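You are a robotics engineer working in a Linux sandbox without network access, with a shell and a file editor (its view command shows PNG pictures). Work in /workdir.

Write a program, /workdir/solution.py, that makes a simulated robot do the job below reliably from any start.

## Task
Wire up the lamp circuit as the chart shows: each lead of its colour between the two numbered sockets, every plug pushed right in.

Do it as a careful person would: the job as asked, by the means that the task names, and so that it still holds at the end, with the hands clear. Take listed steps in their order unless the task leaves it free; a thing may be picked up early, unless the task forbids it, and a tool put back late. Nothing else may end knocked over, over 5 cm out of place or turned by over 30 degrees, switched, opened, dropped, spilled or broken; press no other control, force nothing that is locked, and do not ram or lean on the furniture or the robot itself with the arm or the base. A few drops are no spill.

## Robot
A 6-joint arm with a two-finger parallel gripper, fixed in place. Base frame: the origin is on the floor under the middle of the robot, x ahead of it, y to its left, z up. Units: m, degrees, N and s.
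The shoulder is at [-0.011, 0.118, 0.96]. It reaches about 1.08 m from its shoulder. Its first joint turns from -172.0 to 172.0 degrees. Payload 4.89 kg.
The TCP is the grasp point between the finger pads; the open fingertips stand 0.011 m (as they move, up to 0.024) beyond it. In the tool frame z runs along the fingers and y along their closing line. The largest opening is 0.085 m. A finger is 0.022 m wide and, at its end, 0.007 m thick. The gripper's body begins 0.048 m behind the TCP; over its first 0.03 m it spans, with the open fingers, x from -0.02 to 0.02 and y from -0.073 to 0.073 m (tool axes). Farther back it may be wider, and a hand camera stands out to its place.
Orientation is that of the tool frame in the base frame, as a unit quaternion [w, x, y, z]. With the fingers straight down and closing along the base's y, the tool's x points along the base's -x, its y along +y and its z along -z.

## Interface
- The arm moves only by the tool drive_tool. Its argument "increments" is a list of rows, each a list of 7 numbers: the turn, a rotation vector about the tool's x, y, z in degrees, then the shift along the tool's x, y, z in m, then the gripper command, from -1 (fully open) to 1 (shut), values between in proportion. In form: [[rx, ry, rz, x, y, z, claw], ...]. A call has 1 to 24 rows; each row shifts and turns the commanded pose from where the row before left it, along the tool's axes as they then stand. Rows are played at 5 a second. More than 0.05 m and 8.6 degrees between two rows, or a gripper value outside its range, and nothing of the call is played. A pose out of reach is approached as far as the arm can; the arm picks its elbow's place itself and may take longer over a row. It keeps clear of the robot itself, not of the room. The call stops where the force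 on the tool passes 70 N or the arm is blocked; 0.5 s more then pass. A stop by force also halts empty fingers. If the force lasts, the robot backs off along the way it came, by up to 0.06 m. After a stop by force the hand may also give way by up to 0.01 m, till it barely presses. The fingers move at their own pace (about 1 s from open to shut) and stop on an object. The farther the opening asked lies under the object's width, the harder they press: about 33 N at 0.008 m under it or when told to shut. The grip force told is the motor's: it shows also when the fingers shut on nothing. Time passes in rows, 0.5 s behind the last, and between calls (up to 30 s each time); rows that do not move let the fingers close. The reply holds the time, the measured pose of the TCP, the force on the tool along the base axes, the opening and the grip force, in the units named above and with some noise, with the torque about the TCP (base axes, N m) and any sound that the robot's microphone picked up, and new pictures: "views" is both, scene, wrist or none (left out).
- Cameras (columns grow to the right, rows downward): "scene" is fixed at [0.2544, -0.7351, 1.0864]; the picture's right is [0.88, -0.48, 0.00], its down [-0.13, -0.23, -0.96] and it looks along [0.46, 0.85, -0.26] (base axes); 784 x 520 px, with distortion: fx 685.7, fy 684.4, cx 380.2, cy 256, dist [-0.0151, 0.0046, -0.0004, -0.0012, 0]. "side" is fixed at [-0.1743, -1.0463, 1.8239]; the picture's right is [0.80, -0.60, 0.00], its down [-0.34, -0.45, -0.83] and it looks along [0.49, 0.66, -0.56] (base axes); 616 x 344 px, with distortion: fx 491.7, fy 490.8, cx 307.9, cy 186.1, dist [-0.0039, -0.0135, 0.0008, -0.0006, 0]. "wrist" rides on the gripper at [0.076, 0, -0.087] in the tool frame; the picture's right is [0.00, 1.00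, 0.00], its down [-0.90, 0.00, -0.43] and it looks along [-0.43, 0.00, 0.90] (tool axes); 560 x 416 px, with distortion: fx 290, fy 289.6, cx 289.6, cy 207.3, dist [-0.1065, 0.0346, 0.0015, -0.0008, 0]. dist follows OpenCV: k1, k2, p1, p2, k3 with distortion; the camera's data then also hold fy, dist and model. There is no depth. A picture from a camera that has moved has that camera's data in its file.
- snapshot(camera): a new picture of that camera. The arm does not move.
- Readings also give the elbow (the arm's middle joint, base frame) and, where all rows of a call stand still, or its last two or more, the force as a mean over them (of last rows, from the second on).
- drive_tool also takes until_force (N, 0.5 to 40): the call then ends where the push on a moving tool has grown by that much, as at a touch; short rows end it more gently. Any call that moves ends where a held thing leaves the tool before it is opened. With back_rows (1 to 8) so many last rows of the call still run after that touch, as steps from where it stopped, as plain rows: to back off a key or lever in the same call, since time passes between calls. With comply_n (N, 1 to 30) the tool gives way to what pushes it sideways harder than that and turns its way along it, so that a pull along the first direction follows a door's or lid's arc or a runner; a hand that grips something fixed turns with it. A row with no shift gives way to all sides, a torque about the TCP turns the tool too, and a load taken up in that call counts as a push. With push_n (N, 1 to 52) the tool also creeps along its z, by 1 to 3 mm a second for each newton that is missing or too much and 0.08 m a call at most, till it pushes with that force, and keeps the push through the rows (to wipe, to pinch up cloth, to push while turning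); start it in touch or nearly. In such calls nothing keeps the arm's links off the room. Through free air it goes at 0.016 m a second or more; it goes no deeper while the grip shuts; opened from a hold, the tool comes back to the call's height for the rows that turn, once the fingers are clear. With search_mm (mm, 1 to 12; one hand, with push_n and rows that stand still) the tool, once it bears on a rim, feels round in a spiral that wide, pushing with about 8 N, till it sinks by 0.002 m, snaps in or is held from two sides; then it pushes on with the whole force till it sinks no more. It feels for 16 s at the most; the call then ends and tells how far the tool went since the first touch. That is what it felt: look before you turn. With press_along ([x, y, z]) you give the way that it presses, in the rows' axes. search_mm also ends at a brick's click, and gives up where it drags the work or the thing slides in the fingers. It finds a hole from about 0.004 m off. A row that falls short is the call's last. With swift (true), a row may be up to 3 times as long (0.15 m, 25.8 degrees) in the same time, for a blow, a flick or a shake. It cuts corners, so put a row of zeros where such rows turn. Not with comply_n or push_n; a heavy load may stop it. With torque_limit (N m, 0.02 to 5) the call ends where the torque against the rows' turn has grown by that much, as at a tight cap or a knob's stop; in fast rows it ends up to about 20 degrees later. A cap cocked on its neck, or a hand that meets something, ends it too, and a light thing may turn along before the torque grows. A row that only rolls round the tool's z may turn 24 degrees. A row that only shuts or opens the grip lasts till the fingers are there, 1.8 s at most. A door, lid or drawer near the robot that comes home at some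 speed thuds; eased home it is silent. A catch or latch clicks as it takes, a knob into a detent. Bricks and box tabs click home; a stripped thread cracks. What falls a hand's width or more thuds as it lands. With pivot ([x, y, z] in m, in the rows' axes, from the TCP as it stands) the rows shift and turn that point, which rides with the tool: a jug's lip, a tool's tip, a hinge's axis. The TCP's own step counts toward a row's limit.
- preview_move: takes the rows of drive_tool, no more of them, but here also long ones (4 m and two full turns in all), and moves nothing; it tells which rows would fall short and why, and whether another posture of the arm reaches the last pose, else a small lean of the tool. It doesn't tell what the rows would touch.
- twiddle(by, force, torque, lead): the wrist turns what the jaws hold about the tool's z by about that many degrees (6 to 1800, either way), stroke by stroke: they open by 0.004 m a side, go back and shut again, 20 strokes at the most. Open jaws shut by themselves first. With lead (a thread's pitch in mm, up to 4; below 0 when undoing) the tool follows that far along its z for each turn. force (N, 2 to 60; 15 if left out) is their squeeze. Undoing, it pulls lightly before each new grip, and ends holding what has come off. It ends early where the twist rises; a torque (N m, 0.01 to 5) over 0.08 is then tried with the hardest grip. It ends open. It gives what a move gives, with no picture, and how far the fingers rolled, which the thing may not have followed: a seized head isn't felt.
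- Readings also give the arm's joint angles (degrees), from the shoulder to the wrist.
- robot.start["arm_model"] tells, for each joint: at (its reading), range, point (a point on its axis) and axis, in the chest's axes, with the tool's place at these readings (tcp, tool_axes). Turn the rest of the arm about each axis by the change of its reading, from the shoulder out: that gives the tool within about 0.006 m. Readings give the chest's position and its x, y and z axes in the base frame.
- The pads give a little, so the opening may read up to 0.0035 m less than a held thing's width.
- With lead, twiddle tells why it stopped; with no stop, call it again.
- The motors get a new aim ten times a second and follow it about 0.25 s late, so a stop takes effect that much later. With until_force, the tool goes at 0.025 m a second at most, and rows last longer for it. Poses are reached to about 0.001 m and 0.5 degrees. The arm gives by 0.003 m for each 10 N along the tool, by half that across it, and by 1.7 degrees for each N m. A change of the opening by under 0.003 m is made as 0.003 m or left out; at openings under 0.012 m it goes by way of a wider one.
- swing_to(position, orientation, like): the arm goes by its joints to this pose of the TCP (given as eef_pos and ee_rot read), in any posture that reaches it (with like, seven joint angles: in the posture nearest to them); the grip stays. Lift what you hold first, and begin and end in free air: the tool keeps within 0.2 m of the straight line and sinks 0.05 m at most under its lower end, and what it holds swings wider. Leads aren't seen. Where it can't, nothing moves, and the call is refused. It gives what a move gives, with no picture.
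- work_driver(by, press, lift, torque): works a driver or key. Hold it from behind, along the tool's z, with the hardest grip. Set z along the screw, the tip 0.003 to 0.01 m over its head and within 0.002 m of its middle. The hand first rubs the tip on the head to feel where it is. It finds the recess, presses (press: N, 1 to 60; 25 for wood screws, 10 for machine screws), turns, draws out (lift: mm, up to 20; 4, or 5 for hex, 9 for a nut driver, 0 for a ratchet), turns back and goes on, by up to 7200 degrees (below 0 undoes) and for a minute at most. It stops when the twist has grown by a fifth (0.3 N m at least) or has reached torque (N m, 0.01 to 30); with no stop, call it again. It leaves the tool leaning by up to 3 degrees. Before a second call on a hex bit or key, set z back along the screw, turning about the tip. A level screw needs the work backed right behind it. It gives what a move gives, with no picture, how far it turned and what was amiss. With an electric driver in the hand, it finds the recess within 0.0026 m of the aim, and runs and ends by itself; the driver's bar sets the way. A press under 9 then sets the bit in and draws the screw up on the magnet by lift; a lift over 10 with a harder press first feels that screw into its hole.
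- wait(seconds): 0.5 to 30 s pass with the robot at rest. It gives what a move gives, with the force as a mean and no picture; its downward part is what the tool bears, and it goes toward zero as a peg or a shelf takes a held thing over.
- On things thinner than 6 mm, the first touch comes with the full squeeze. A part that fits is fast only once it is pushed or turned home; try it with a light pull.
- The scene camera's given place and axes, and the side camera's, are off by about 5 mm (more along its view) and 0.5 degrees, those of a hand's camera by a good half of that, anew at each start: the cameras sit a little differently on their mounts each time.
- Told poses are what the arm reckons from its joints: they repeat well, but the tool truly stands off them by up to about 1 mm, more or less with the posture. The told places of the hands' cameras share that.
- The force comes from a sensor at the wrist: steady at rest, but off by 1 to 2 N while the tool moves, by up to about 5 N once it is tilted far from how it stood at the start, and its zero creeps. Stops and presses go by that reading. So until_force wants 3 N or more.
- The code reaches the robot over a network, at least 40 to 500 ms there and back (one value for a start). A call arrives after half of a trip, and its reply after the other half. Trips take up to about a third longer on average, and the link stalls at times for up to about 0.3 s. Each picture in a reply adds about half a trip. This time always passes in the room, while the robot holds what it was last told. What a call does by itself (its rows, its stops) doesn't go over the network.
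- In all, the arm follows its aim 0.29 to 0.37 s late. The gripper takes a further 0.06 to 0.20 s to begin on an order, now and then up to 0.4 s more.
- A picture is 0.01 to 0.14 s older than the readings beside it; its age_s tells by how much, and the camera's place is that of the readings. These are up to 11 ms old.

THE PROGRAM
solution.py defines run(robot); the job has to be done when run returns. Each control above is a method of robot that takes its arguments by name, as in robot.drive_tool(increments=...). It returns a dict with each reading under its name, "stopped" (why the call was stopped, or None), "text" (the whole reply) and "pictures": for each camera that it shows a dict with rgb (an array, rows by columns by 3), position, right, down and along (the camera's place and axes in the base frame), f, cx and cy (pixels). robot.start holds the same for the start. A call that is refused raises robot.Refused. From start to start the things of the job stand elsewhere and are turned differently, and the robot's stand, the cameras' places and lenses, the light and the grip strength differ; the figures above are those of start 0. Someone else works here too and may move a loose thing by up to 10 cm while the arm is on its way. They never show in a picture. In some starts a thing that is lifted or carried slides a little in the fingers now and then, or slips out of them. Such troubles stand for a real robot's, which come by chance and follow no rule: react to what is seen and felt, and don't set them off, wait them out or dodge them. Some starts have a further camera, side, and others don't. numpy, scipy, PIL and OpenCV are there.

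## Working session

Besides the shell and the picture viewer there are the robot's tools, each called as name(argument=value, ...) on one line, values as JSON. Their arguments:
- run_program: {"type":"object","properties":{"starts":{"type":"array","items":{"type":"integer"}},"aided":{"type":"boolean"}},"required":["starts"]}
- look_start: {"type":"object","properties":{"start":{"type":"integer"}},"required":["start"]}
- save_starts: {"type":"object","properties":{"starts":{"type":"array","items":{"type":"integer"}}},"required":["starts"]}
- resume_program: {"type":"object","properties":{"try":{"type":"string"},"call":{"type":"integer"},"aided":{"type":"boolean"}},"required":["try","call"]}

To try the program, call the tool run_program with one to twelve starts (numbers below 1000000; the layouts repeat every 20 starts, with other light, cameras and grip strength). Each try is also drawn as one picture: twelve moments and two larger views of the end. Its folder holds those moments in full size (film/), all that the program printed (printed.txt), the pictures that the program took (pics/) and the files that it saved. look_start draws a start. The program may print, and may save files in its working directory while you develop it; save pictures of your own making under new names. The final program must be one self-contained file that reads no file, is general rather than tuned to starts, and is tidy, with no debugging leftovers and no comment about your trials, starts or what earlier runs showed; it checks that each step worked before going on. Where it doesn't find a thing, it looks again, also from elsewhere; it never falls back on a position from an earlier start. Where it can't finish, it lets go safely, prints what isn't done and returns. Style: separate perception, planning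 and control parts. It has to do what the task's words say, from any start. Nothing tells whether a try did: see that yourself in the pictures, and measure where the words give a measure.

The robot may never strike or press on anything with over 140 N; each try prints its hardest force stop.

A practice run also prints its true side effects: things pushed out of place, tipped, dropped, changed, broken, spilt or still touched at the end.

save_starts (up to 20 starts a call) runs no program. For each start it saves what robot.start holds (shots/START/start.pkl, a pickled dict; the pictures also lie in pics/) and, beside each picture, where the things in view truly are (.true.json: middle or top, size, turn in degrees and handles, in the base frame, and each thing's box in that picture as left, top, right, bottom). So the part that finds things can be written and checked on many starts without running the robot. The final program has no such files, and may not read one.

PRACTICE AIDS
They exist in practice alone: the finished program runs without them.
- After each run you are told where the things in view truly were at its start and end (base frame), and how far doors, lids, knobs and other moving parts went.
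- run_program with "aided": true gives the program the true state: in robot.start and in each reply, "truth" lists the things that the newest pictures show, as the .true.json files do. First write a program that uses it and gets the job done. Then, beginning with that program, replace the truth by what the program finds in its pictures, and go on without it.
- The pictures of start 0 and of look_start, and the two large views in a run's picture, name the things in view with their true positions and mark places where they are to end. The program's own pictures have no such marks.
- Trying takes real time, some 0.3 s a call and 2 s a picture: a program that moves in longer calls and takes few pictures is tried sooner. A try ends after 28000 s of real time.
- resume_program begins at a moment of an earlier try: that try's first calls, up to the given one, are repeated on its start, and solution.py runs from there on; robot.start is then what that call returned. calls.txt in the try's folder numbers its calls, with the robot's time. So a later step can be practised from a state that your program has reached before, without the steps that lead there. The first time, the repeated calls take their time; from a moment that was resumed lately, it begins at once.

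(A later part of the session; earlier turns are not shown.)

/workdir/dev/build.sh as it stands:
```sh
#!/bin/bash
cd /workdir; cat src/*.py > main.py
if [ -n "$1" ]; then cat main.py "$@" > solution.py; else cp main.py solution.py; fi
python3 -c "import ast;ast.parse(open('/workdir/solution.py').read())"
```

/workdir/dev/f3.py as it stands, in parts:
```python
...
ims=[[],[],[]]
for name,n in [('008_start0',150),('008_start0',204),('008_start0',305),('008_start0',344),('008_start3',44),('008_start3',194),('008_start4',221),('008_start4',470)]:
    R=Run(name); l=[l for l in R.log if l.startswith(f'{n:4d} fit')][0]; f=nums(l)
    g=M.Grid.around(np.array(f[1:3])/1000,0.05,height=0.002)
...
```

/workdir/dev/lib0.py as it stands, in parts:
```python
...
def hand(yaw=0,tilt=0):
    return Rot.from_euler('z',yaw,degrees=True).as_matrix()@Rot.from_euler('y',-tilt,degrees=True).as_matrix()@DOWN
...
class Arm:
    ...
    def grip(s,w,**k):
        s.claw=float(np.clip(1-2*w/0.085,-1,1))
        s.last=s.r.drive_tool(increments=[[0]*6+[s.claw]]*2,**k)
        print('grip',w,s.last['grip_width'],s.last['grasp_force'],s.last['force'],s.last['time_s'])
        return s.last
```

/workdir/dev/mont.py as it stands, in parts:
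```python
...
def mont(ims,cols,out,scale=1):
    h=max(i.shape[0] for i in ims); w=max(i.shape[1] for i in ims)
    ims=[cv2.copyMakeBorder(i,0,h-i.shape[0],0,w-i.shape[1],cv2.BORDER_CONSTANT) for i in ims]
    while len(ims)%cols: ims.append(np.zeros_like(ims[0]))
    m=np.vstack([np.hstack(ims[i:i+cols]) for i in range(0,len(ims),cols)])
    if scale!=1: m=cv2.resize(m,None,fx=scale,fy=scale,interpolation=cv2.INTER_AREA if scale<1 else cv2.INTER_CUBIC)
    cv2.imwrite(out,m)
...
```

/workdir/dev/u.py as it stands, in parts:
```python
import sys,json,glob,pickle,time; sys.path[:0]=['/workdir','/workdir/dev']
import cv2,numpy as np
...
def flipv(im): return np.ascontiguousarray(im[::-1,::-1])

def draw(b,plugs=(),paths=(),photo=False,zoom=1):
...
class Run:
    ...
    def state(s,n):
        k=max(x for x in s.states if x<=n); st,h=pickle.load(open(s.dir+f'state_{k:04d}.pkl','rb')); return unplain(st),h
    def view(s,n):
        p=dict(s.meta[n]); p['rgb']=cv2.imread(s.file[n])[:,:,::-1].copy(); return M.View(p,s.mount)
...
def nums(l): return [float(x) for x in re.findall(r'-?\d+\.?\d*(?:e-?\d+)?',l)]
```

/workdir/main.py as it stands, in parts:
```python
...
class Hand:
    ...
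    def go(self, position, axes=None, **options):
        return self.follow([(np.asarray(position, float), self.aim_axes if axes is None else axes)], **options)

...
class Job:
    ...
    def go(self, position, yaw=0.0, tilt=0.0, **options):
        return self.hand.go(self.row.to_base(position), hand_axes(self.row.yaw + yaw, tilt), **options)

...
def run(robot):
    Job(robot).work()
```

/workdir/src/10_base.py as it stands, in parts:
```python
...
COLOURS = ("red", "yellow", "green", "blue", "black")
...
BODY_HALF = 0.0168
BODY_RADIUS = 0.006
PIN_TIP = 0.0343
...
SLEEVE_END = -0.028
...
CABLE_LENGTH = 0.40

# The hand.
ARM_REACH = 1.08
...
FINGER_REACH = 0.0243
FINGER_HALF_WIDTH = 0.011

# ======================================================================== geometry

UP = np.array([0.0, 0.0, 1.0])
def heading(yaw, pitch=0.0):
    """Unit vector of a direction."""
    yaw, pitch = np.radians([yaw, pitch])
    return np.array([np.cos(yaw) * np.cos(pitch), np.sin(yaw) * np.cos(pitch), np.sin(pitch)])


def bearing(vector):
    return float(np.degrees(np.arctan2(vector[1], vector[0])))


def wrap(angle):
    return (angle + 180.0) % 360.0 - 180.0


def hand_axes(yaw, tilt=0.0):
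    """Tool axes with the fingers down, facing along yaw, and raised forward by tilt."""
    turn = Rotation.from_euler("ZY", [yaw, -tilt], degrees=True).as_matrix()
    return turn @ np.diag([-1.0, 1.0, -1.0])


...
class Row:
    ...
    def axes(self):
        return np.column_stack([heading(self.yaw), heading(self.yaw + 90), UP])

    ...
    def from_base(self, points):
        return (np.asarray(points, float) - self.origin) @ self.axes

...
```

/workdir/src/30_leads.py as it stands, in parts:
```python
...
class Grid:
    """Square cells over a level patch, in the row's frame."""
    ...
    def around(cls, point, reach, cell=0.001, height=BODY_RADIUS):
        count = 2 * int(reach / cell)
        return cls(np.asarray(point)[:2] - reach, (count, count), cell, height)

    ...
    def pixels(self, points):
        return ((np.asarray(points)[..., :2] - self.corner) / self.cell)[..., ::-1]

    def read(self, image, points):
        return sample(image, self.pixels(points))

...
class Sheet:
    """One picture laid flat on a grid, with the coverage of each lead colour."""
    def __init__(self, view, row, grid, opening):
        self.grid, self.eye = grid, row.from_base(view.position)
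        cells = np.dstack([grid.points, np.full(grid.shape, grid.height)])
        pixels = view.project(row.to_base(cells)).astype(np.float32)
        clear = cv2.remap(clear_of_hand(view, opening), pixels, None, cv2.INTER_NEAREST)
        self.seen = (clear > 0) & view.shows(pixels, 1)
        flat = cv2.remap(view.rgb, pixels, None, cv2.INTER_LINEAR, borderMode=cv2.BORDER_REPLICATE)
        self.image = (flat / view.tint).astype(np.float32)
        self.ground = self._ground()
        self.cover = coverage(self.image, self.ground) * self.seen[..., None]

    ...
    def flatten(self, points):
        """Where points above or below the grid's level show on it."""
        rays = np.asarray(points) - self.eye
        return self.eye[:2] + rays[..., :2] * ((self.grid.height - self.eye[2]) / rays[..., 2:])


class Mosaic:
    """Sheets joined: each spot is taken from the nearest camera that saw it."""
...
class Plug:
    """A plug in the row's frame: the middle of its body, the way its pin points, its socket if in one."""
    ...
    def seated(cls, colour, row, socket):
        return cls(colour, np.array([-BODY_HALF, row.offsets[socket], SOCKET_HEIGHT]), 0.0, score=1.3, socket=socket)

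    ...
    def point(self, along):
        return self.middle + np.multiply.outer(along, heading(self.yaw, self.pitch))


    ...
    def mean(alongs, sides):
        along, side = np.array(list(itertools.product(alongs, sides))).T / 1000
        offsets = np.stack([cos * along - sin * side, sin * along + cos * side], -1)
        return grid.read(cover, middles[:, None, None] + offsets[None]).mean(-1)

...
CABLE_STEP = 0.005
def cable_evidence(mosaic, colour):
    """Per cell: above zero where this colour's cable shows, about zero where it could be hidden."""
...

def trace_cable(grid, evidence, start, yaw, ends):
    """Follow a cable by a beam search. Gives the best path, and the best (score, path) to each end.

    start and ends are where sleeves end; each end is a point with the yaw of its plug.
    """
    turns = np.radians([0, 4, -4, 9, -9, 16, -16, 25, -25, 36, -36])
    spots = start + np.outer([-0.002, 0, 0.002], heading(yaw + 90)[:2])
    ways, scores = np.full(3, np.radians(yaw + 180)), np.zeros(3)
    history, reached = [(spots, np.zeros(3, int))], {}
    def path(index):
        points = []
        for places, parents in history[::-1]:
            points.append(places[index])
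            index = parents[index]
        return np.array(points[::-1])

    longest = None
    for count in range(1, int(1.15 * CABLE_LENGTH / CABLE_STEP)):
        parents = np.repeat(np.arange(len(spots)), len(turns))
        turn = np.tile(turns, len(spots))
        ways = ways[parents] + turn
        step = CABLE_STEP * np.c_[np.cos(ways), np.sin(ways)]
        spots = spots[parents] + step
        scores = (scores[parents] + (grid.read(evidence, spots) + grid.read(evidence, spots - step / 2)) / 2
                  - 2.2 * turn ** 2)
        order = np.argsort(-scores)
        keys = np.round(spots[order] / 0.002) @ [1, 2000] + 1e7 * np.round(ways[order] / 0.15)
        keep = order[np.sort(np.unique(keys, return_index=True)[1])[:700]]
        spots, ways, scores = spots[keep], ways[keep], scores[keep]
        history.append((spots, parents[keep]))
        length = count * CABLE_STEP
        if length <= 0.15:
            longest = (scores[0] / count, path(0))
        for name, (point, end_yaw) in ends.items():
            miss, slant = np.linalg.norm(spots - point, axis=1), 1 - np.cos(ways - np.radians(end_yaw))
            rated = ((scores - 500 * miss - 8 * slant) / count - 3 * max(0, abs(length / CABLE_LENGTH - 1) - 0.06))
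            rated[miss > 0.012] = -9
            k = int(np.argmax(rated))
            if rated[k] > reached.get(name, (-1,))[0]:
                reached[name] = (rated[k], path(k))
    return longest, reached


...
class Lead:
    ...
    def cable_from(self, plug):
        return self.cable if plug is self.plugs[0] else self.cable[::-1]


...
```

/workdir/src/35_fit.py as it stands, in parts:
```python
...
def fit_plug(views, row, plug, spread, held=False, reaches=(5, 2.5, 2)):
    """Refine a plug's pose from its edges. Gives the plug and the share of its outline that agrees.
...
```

View /workdir/v/a.png

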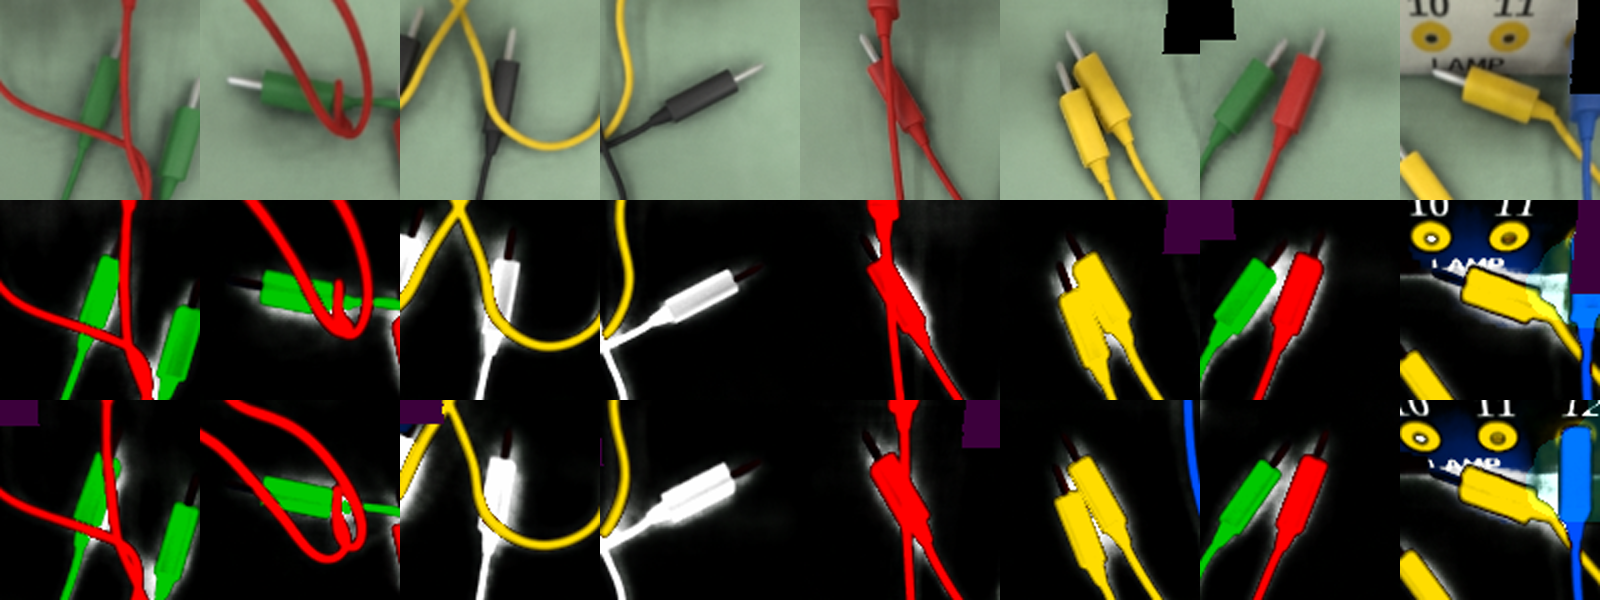

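```bash
cd /workdir && python3 - <<'EOF'
s=open('src/30_leads.py').read()
s=s.replace('''def trace_cable(grid, evidence, start, yaw, ends):''','''def trace_cable(grid, evidence, start, yaw, ends=None):''')
s=s.replace('''    for count in range(1, int(1.15 * CABLE_LENGTH / CABLE_STEP)):''','''    for count in range(1, int((1.15 * CABLE_LENGTH if ends else 0.16) / CABLE_STEP)):''')
s=s.replace("in ends.items():\n            miss","in (ends or {}).items():\n            miss")
s=s.replace("self.grid, self.eye = grid, row.from_base(view.position)","self.view, self.grid, self.eye = view, grid, row.from_base(view.position)")
open('src/30_leads.py','w').write(s)
s=open('src/10_base.py').read()
s=s.replace('''# The hand.''','''# The boxes and the chart seen from the side: (from this far behind the fronts, this high).
BOX_PROFILE = ((-0.003, 0.052), (0.012, 0.100), (0.075, 0.450))

# The hand.''')
s=s.replace("FINGER_HALF_WIDTH = 0.011\n","FINGER_HALF_WIDTH = 0.011\nFINGER_THICKNESS = 0.0075\nLARGEST_YAW = 125.0\n")
open('src/10_base.py','w').write(s)
EOF
cat >> src/35_fit.py <<'EOF'


def measure_loose(views, row, plug):
    """A loose plug's exact pose; one that lies flat within the error is taken to lie flat."""
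    free, agreement = fit_plug(views, row, plug, (0.003, 0.003, 0.004, 6, 10), reaches=(7, 4, 2.5, 2))
    if abs(free.middle[2] - BODY_RADIUS - 0.0005) > 0.0016 or abs(free.pitch) > 2.7:
        return free, agreement
    flat = replace(free, middle=np.r_[free.middle[:2], BODY_RADIUS], pitch=0.0)
    return fit_plug(views, row, flat, (0.002, 0.002, 1e-6, 3, 1e-3), reaches=(2.5, 2))[0], agreement


def disc(diameter):
    return cv2.getStructuringElement(cv2.MORPH_ELLIPSE, (diameter, diameter))


def grow(mask, cells):
    return cv2.dilate(np.uint8(mask), disc(2 * cells + 1)) > 0


def at_least(mask, diameter):
    """The parts of a mask that are so many cells thick."""
    return cv2.morphologyEx(np.uint8(mask), cv2.MORPH_OPEN, disc(diameter)) > 0


class Surroundings:
    """What lies round a plug, from two near sheets: masks of things that are not the plug or its cable.

    any: all of them. tall: those higher than a flat cable. thick: plug bodies. fixed: seated plugs.
    """

    def __init__(self, sheets, plug, seated):
        self.grid, self.plug = sheets[0].grid, plug
        mosaic = Mosaic(sheets)
        self.seen = sheets[0].seen & sheets[1].seen
        evidence = np.mean([cable_evidence(Mosaic([sheet]), plug.colour) for sheet in sheets], axis=0)
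        start = np.mean([sheet.flatten(plug.point(SLEEVE_END)) for sheet in sheets], axis=0)
        self.cable = trace_cable(self.grid, evidence, start, plug.yaw)[0][1]
        self.cable_shows = self.grid.read(evidence, self.cable) > 0.25
        solid, foreign, tall = zip(*[self._analyse(sheet) for sheet in sheets])
        raised = [foreign[k] & ~grow(solid[1 - k], 1) & self.seen for k in (0, 1)]
        self.any = foreign[0] | foreign[1] | ~mosaic.seen
        self.thick = at_least(foreign[0], 9) | at_least(foreign[1], 9)
        self.tall = tall[0] | tall[1] | (grow(at_least(raised[0] | raised[1], 2), 3) & self.any)
        fixed = np.zeros(self.grid.shape, np.uint8)
        for other in seated:
            self.grid.draw(fixed, other.point([BODY_HALF, -BODY_HALF + 0.004]), 2 * BODY_RADIUS)
            self.grid.draw(fixed, other.point([0, SLEEVE_END - 0.012]), 0.006)
        self.fixed = fixed > 0

    def _analyse(self, sheet):
        plug, grid = self.plug, self.grid
        smooth = cv2.blur(sheet.image, (3, 3))
        coloured = sheet.cover[..., :4].sum(-1) > 0.5
        grey = (smooth[..., 1] < 0.95 * smooth.mean(-1)) & ~grow(coloured, 2) & sheet.seen
        grey = at_least(grey, 2)
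        bright = grey & (smooth.mean(-1) > 0.7)
        solid = coloured | grey
        k = COLOURS.index(plug.colour)
        alike = grey & ~bright if plug.colour == "black" else sheet.cover[..., k] > 0.3
        body, rest = np.zeros((2, *grid.shape), np.uint8)
        corners = [(x, y, z) for x in (-BODY_HALF, BODY_HALF) for y in (-0.006, 0.006) for z in (-0.004, 0.005)]
        spots = grid.pixels(sheet.flatten(plug.middle + np.array(corners) @ plug.axes.T))
        cv2.fillConvexPoly(body, cv2.convexHull(np.int32(np.round(spots))), 1)
        grid.draw(body, sheet.flatten(plug.point([0, SLEEVE_END])), 0.007)
        grid.draw(rest, sheet.flatten(plug.point([0, PIN_TIP])), 0.008)
        grid.draw(rest, self.cable, 0.008)
        own = grow(body, 2) | (rest > 0)
        unlike = at_least(coloured & ~alike, 2) | (at_least(grey & ~bright & ~alike, 3) & ~grow(alike, 1))
        foreign = at_least(solid & ~own, 2) | unlike
        across = (unlike & at_least(body, 3) & ~grow(body == 0, 2)) | (foreign & alike & grow(body, 3))
        tall = foreign & (at_least(solid & ~own, 7) | grow(at_least(bright & ~own, 2), 1) | grow(across, 12))
        return solid, foreign, tall | across

    def area(self, mask, point, yaw, alongs, sides):
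        """Square millimetres of a mask in the two strips left and right of a line through point."""
        along, side = np.meshgrid(np.arange(alongs[0], alongs[1], 0.001), np.arange(sides[0], sides[1], 0.001))
        spots = [point[:2] + along[..., None] * heading(yaw)[:2] + sign * side[..., None] * heading(yaw + 90)[:2]
                 for sign in (1, -1)]
        return float(self.grid.read(np.float32(mask), np.array(spots)).sum())
EOF
cat > src/50_plan.py <<'EOF'


# ======================================================================== planning


@dataclass
class Move:
    """A loose plug, the lead that it belongs to, and the socket it is to go into."""
    lead: Lead
    plug: Plug
    socket: int

    @property
    def partner(self):
        return next((plug for plug in self.lead.plugs if plug is not self.plug), None)


def match_leads(leads, wires, offsets):
    """Pairs of a loose lead and the sockets it will join: the shortest ways within each colour."""
    pairs = []
    for colour in COLOURS:
        own = [lead for lead in leads if lead.plugs[0].colour == colour]
        ends = [wire[1:] for wire in wires if wire[0] == colour]
        count = min(len(own), len(ends))
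        options = [list(zip(some, spans)) for some in itertools.combinations(own, count)
                   for spans in itertools.permutations(ends, count)]
        pairs += min(options, key=lambda option: sum(
            (lead.plugs[0].middle[1] - offsets[k]) ** 2 for lead, span in option for k in span))
    return pairs


def order_leads(pairs, offsets):
    """The order in which finished loops come to lie on as few waiting leads as possible.

    A covered lead counts the more, the farther it has to travel.
    """
    harm = np.zeros((len(pairs), len(pairs)))
    for (i, (_, span)), (j, (lead, own)) in itertools.permutations(enumerate(pairs), 2):
        low, high = sorted(offsets[list(span)])
        sides = np.array([plug.middle[1] for plug in lead.plugs])
        covered = np.clip(np.minimum(sides - low, high - sides) / 0.04 + 1, 0, 1).mean()
        harm[i, j] = covered * (1 + (np.abs(offsets[list(own)] - sides.mean()).max() / 0.12) ** 2)
    order = min(itertools.permutations(range(len(pairs))), key=lambda p: np.triu(harm[np.ix_(p, p)]).sum())
    return [pairs[k] for k in order]


def first_moves(lead, span, offsets):
    """Moves that begin a lead, best first: left plug to left socket, and away from its partner."""
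    if len(lead.plugs) == 1:
        return [Move(lead, lead.plugs[0], min(span, key=lambda k: abs(offsets[k] - lead.plugs[0].middle[1])))]
    loop = np.vstack([lead.plugs[0].middle[:2], lead.cable, lead.plugs[1].middle[:2]])
    turning = np.sum(loop[:, 0] * np.roll(loop[:, 1], -1) - loop[:, 1] * np.roll(loop[:, 0], -1))
    left, right = lead.plugs if turning > 0 else lead.plugs[::-1]
    moves = [(offsets[min(span)] - right.middle[1], Move(lead, left, min(span))),
             (left.middle[1] - offsets[max(span)], Move(lead, right, max(span)))]
    return [move for _, move in sorted(moves, key=lambda entry: max(entry[0] - 0.09, 4 * (0.09 - entry[0])))]


def choose_move(leads, wires, seated, offsets, setbacks):
    """Finish a half-done lead, else begin the next one. Sockets that had setbacks wait their turn."""
    moves = []
    for lead in leads:
        if len(lead.plugs) == 2 and lead.plugs[0].socket is not None:
            span = next(wire[1:] for wire in wires if lead.plugs[0].socket in wire[1:])
            moves.append(Move(lead, lead.plugs[1], next(k for k in span if k not in seated)))
    loose = [lead for lead in leads if lead.plugs[0].socket is None]
    untouched = [wire for wire in wires if not any(k in seated for k in wire[1:])]
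    for lead, span in order_leads(match_leads(loose, untouched, offsets), offsets):
        moves += first_moves(lead, span, offsets)
    return min(moves, key=lambda move: setbacks[move.socket] // 4, default=None)


def clears_boxes(position, axes, opening):
    """Whether the hand keeps off the boxes and the chart at this pose in the row's frame."""
    half = opening / 2
    slices = [(0, 0.011, half + 0.008, FINGER_REACH), (0, 0.012, half + 0.016, 0.010), (0, 0.019, half + 0.036, -0.015),
              (0, 0.020, 0.068, -0.048), (0, 0.042, 0.065, -0.080), (0.076, 0.030, 0.030, -0.070)]
    corners = np.array([(x + a * dx, b * dy, z) for x, dx, dy, z in slices for a in (1, -1) for b in (1, -1)])
    points = position + corners @ axes.T
    return not any(((points[:, 0] > depth) & (points[:, 2] < height)).any() for depth, height in BOX_PROFILE)


@dataclass
class Grip:
    """A way to take hold from above. along is the place on the plug or, far behind, on its cable."""
    position: np.ndarray
    yaw: float
    opening: float
    along: float
    risk: float
    retreat: float

    @property
    def on_body(self):
        return abs(self.along) < 0.021


def rate_grip(near, point, yaw, opening, along, flipped=False):
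    """The grip at this point of a plug or its cable, with its risk; None where the hand cannot go."""
    half, length = opening / 2, (-FINGER_HALF_WIDTH - 0.0015, FINGER_HALF_WIDTH + 0.002)
    outer = half + FINGER_THICKNESS + 0.0015
    flat = near.area(near.any, point, yaw, length, (0, outer))
    risk = (near.area(near.tall, point, yaw, length, (0, outer)) / 8
            + near.area(near.thick, point, yaw, length, (0, outer + 0.005)) / 8
            + near.area(near.fixed, point, yaw, length, (0, outer + 0.010)))
    if abs(along) < 0.021:
        tips = max(point[2] - 0.0043, 0.004 if flat > 4 else 0)
        risk += 0.3 * (flat > 4) + flat / 600
    else:
        tips = 0.0
        risk += flat / 12
    hand_yaw = wrap(yaw + 180 * flipped)
    position = np.r_[point[:2], tips + FINGER_REACH]
    if abs(hand_yaw) > LARGEST_YAW or not clears_boxes(position, hand_axes(hand_yaw), opening):
        return None
    plug = near.plug
    crossings = [t for t in np.arange(max(along + FINGER_HALF_WIDTH, SLEEVE_END), PIN_TIP, 0.004)
                 if near.area(near.tall | near.fixed, plug.point(t), plug.yaw, (0, 0.004), (0, 0.008)) > 4]
    retreat = PIN_TIP + 0.012 - min(crossings) if crossings else 0.0
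    return Grip(position, hand_yaw, opening, along, risk, retreat)


def grip_for_socket(near):
    """The best grip from which the plug can go straight into a socket, or None."""
    plug = near.plug
    grips = [rate_grip(near, plug.point(along), plug.yaw, opening, along)
             for along in np.arange(-0.016, 0.0021, 0.003) for opening in (0.021, 0.016)]
    return min((grip for grip in grips if grip and -25 < plug.pitch < 10), default=None,
               key=lambda grip: grip.risk + 25 * abs(grip.along + 0.005) + 0.1 * (grip.opening < 0.02))


def grip_for_clearing(near, tried):
    """The best grip anywhere on a plug or the first stretch of its cable that is not near a tried place."""
    plug, cable = near.plug, near.cable
    places = [(plug.point(along), plug.yaw, 0.017, along) for along in np.arange(-0.020, 0.0201, 0.004)]
    places += [(plug.point(along), plug.yaw, 0.013, along) for along in (-0.031, -0.035)]
    places += [(cable[k - 2:k + 3].mean(0), bearing(cable[k - 2] - cable[k + 2]), 0.013, SLEEVE_END - k * CABLE_STEP)
               for k in range(2, len(cable) - 2) if near.cable_shows[k - 2:k + 3].all()]
    grips = [rate_grip(near, *place, flipped) for place in places for flipped in (False, True)]
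    return min((grip for grip in grips if grip), default=None, key=lambda grip: (
        grip.risk + 10 * abs(grip.along) + abs(grip.yaw) / 400
        + sum(np.linalg.norm(grip.position[:2] - spot[:2]) < 0.012 for spot in tried)))


def free_spot(mosaic, move, wanted, avoid=None):
    """A place near wanted for the middle of a loose plug, with room for the fingers round it."""
    grid, plug, partner = mosaic.grid, move.plug, move.partner
    taken = np.uint8((mosaic.cover.sum(-1) > 0.4) | ~mosaic.top)
    grid.draw(taken, plug.point([BODY_HALF, SLEEVE_END]), 0.020, 0)
    if partner is not None:
        grid.draw(taken, move.lead.cable_from(plug)[:20], 0.008, 0)
    weight = np.float32(taken) + 2 * at_least(taken, 8)
    clutter = cv2.blur(weight, (44, 50)) + 0.4 * cv2.blur(weight, (70, 90))
    spots = grid.points[::5, ::5].reshape(-1, 2)
    anchored = partner is not None and partner.socket is not None
    allowed = (spots[:, 0] > (-0.25 if anchored else -0.22)) & (spots[:, 0] < -0.11) & (np.abs(spots[:, 1]) < 0.38)
    if anchored:
        allowed &= np.linalg.norm(spots - partner.point(SLEEVE_END)[:2], axis=1) < 0.7 * CABLE_LENGTH
    if avoid is not None:
        allowed &= np.linalg.norm(spots - avoid[:2], axis=1) > 0.035
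    spots = spots[allowed]
    return spots[np.argmin(grid.read(clutter, spots) + 1.2 * np.linalg.norm(spots - wanted[:2], axis=1))]
EOF
python3 - <<'EOF'
import sys; sys.path[:0]=['/workdir/dev']
import subprocess; subprocess.run('/workdir/dev/build.sh')
from u import *
def show_near(near,sheets,grips,zoom=2):
    im=draw(M.Mosaic(sheets[:1]),photo=True,zoom=zoom); g=near.grid
    ov=np.zeros((*g.shape,3),np.uint8); ov[near.any]=(120,120,120); ov[near.tall]=(0,140,255); ov[near.thick]=(0,0,255); ov[near.fixed]=(255,0,0)
    ov=cv2.resize(flipv(ov),None,fx=zoom,fy=zoom,interpolation=cv2.INTER_NEAREST)
    def P(pt):
        x,y=g.pixels(pt); return (int(round((g.shape[1]-0.5-x)*zoom)),int(round((g.shape[0]-0.5-y)*zoom)))
    for t in (im,ov):
        for q,sh in zip(near.cable,near.cable_shows): cv2.circle(t,P(q),1,(255,0,255) if sh else (90,0,90),-1)
        for gr,col in zip(grips,((0,255,0),(255,255,0))):
            if gr is None: continue
            for s in (1,-1):
                pts=[P(gr.position+a*M.heading(gr.yaw)+s*b*M.heading(gr.yaw+90)) for a,b in ((-.011,gr.opening/2),(.011,gr.opening/2),(.011,gr.opening/2+.0075),(-.011,gr.opening/2+.0075))]
                cv2.polylines(t,[np.int32(pts)],True,col,1)
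    for k,(gr,col) in enumerate(zip(grips,((0,255,0),(255,255,0)))):
        if gr: cv2.putText(ov,f'r{gr.risk:.1f} z{gr.position[2]*1e3:.0f} b{gr.retreat*1e3:.0f}',(2,14+16*k),0,0.5,col,1)
    return im,ov
import inspect
ims=[]
for name,n in [('008_start0',150),('008_start0',204),('008_start0',305),('008_start0',344),('008_start3',44),('008_start3',194),('008_start4',221),('008_start4',470),('008_start0',166),('008_start0',32),('008_start4',121),('008_start4',183),('008_start4',394),('008_start3',94),('008_start3',132),('008_start4',432)]:
    R=Run(name); i=[i for i,l in enumerate(R.log) if l.startswith(f'{n:4d} fit')][0]; f=nums(R.log[i]); col=R.log[i-1].split("('")[-1].split("'")[0]
    st,_=R.state(n); seated=[M.Plug.seated(c,R.row,k) for k,c in st['seated'].items()]
    vs=[R.view(k) for k in (n-1,n)]; t=time.time()
    p,ok=M.measure_loose(vs,R.row,M.Plug(col,np.array([f[1],f[2],6])/1000,f[4]))
    g=M.Grid.around(p.middle-0.015*M.heading(p.yaw),0.05,height=0.002)
    sh=[M.Sheet(v,R.row,g,0.085) for v in vs]
    near=M.Surroundings(sh,p,seated); gs=[M.grip_for_socket(near),M.grip_for_clearing(near,[])]
    print(n,col,p.middle[2].round(4),round(p.pitch,1),round(ok,2),round(time.time()-t,1),end=' | ')
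    ims.append(np.vstack(show_near(near,sh,gs)))
mont(ims,8,'/workdir/v/a.png')
EOF
```

```text
150 green 0.006 0.0 0.65 0.3 | 204 green 0.006 0.0 0.62 0.3 | 305 black 0.006 0.0 0.85 0.3 | 344 black 0.006 -0.0 0.97 0.3 | 44 red 0.006 0.0 0.91 0.3 | 194 yellow 0.006 -0.0 0.93 0.3 | 221 red 0.006 0.0 1.0 0.3 | 470 yellow 0.006 0.0 0.95 0.3 | 166 green 0.0081 3.1 0.54 0.3 | 32 red 0.006 -0.0 0.96 0.3 | 121 blue 0.0088 -6.4 0.64 0.3 | 183 red 0.006 0.0 0.98 0.3 | 394 black 0.006 0.0 1.0 0.3 | 94 blue 0.006 0.0 0.9 0.3 | 132 blue 0.0151 3.9 0.93 0.2 | 432 black 0.006 0.0 0.97 0.3 | 
```

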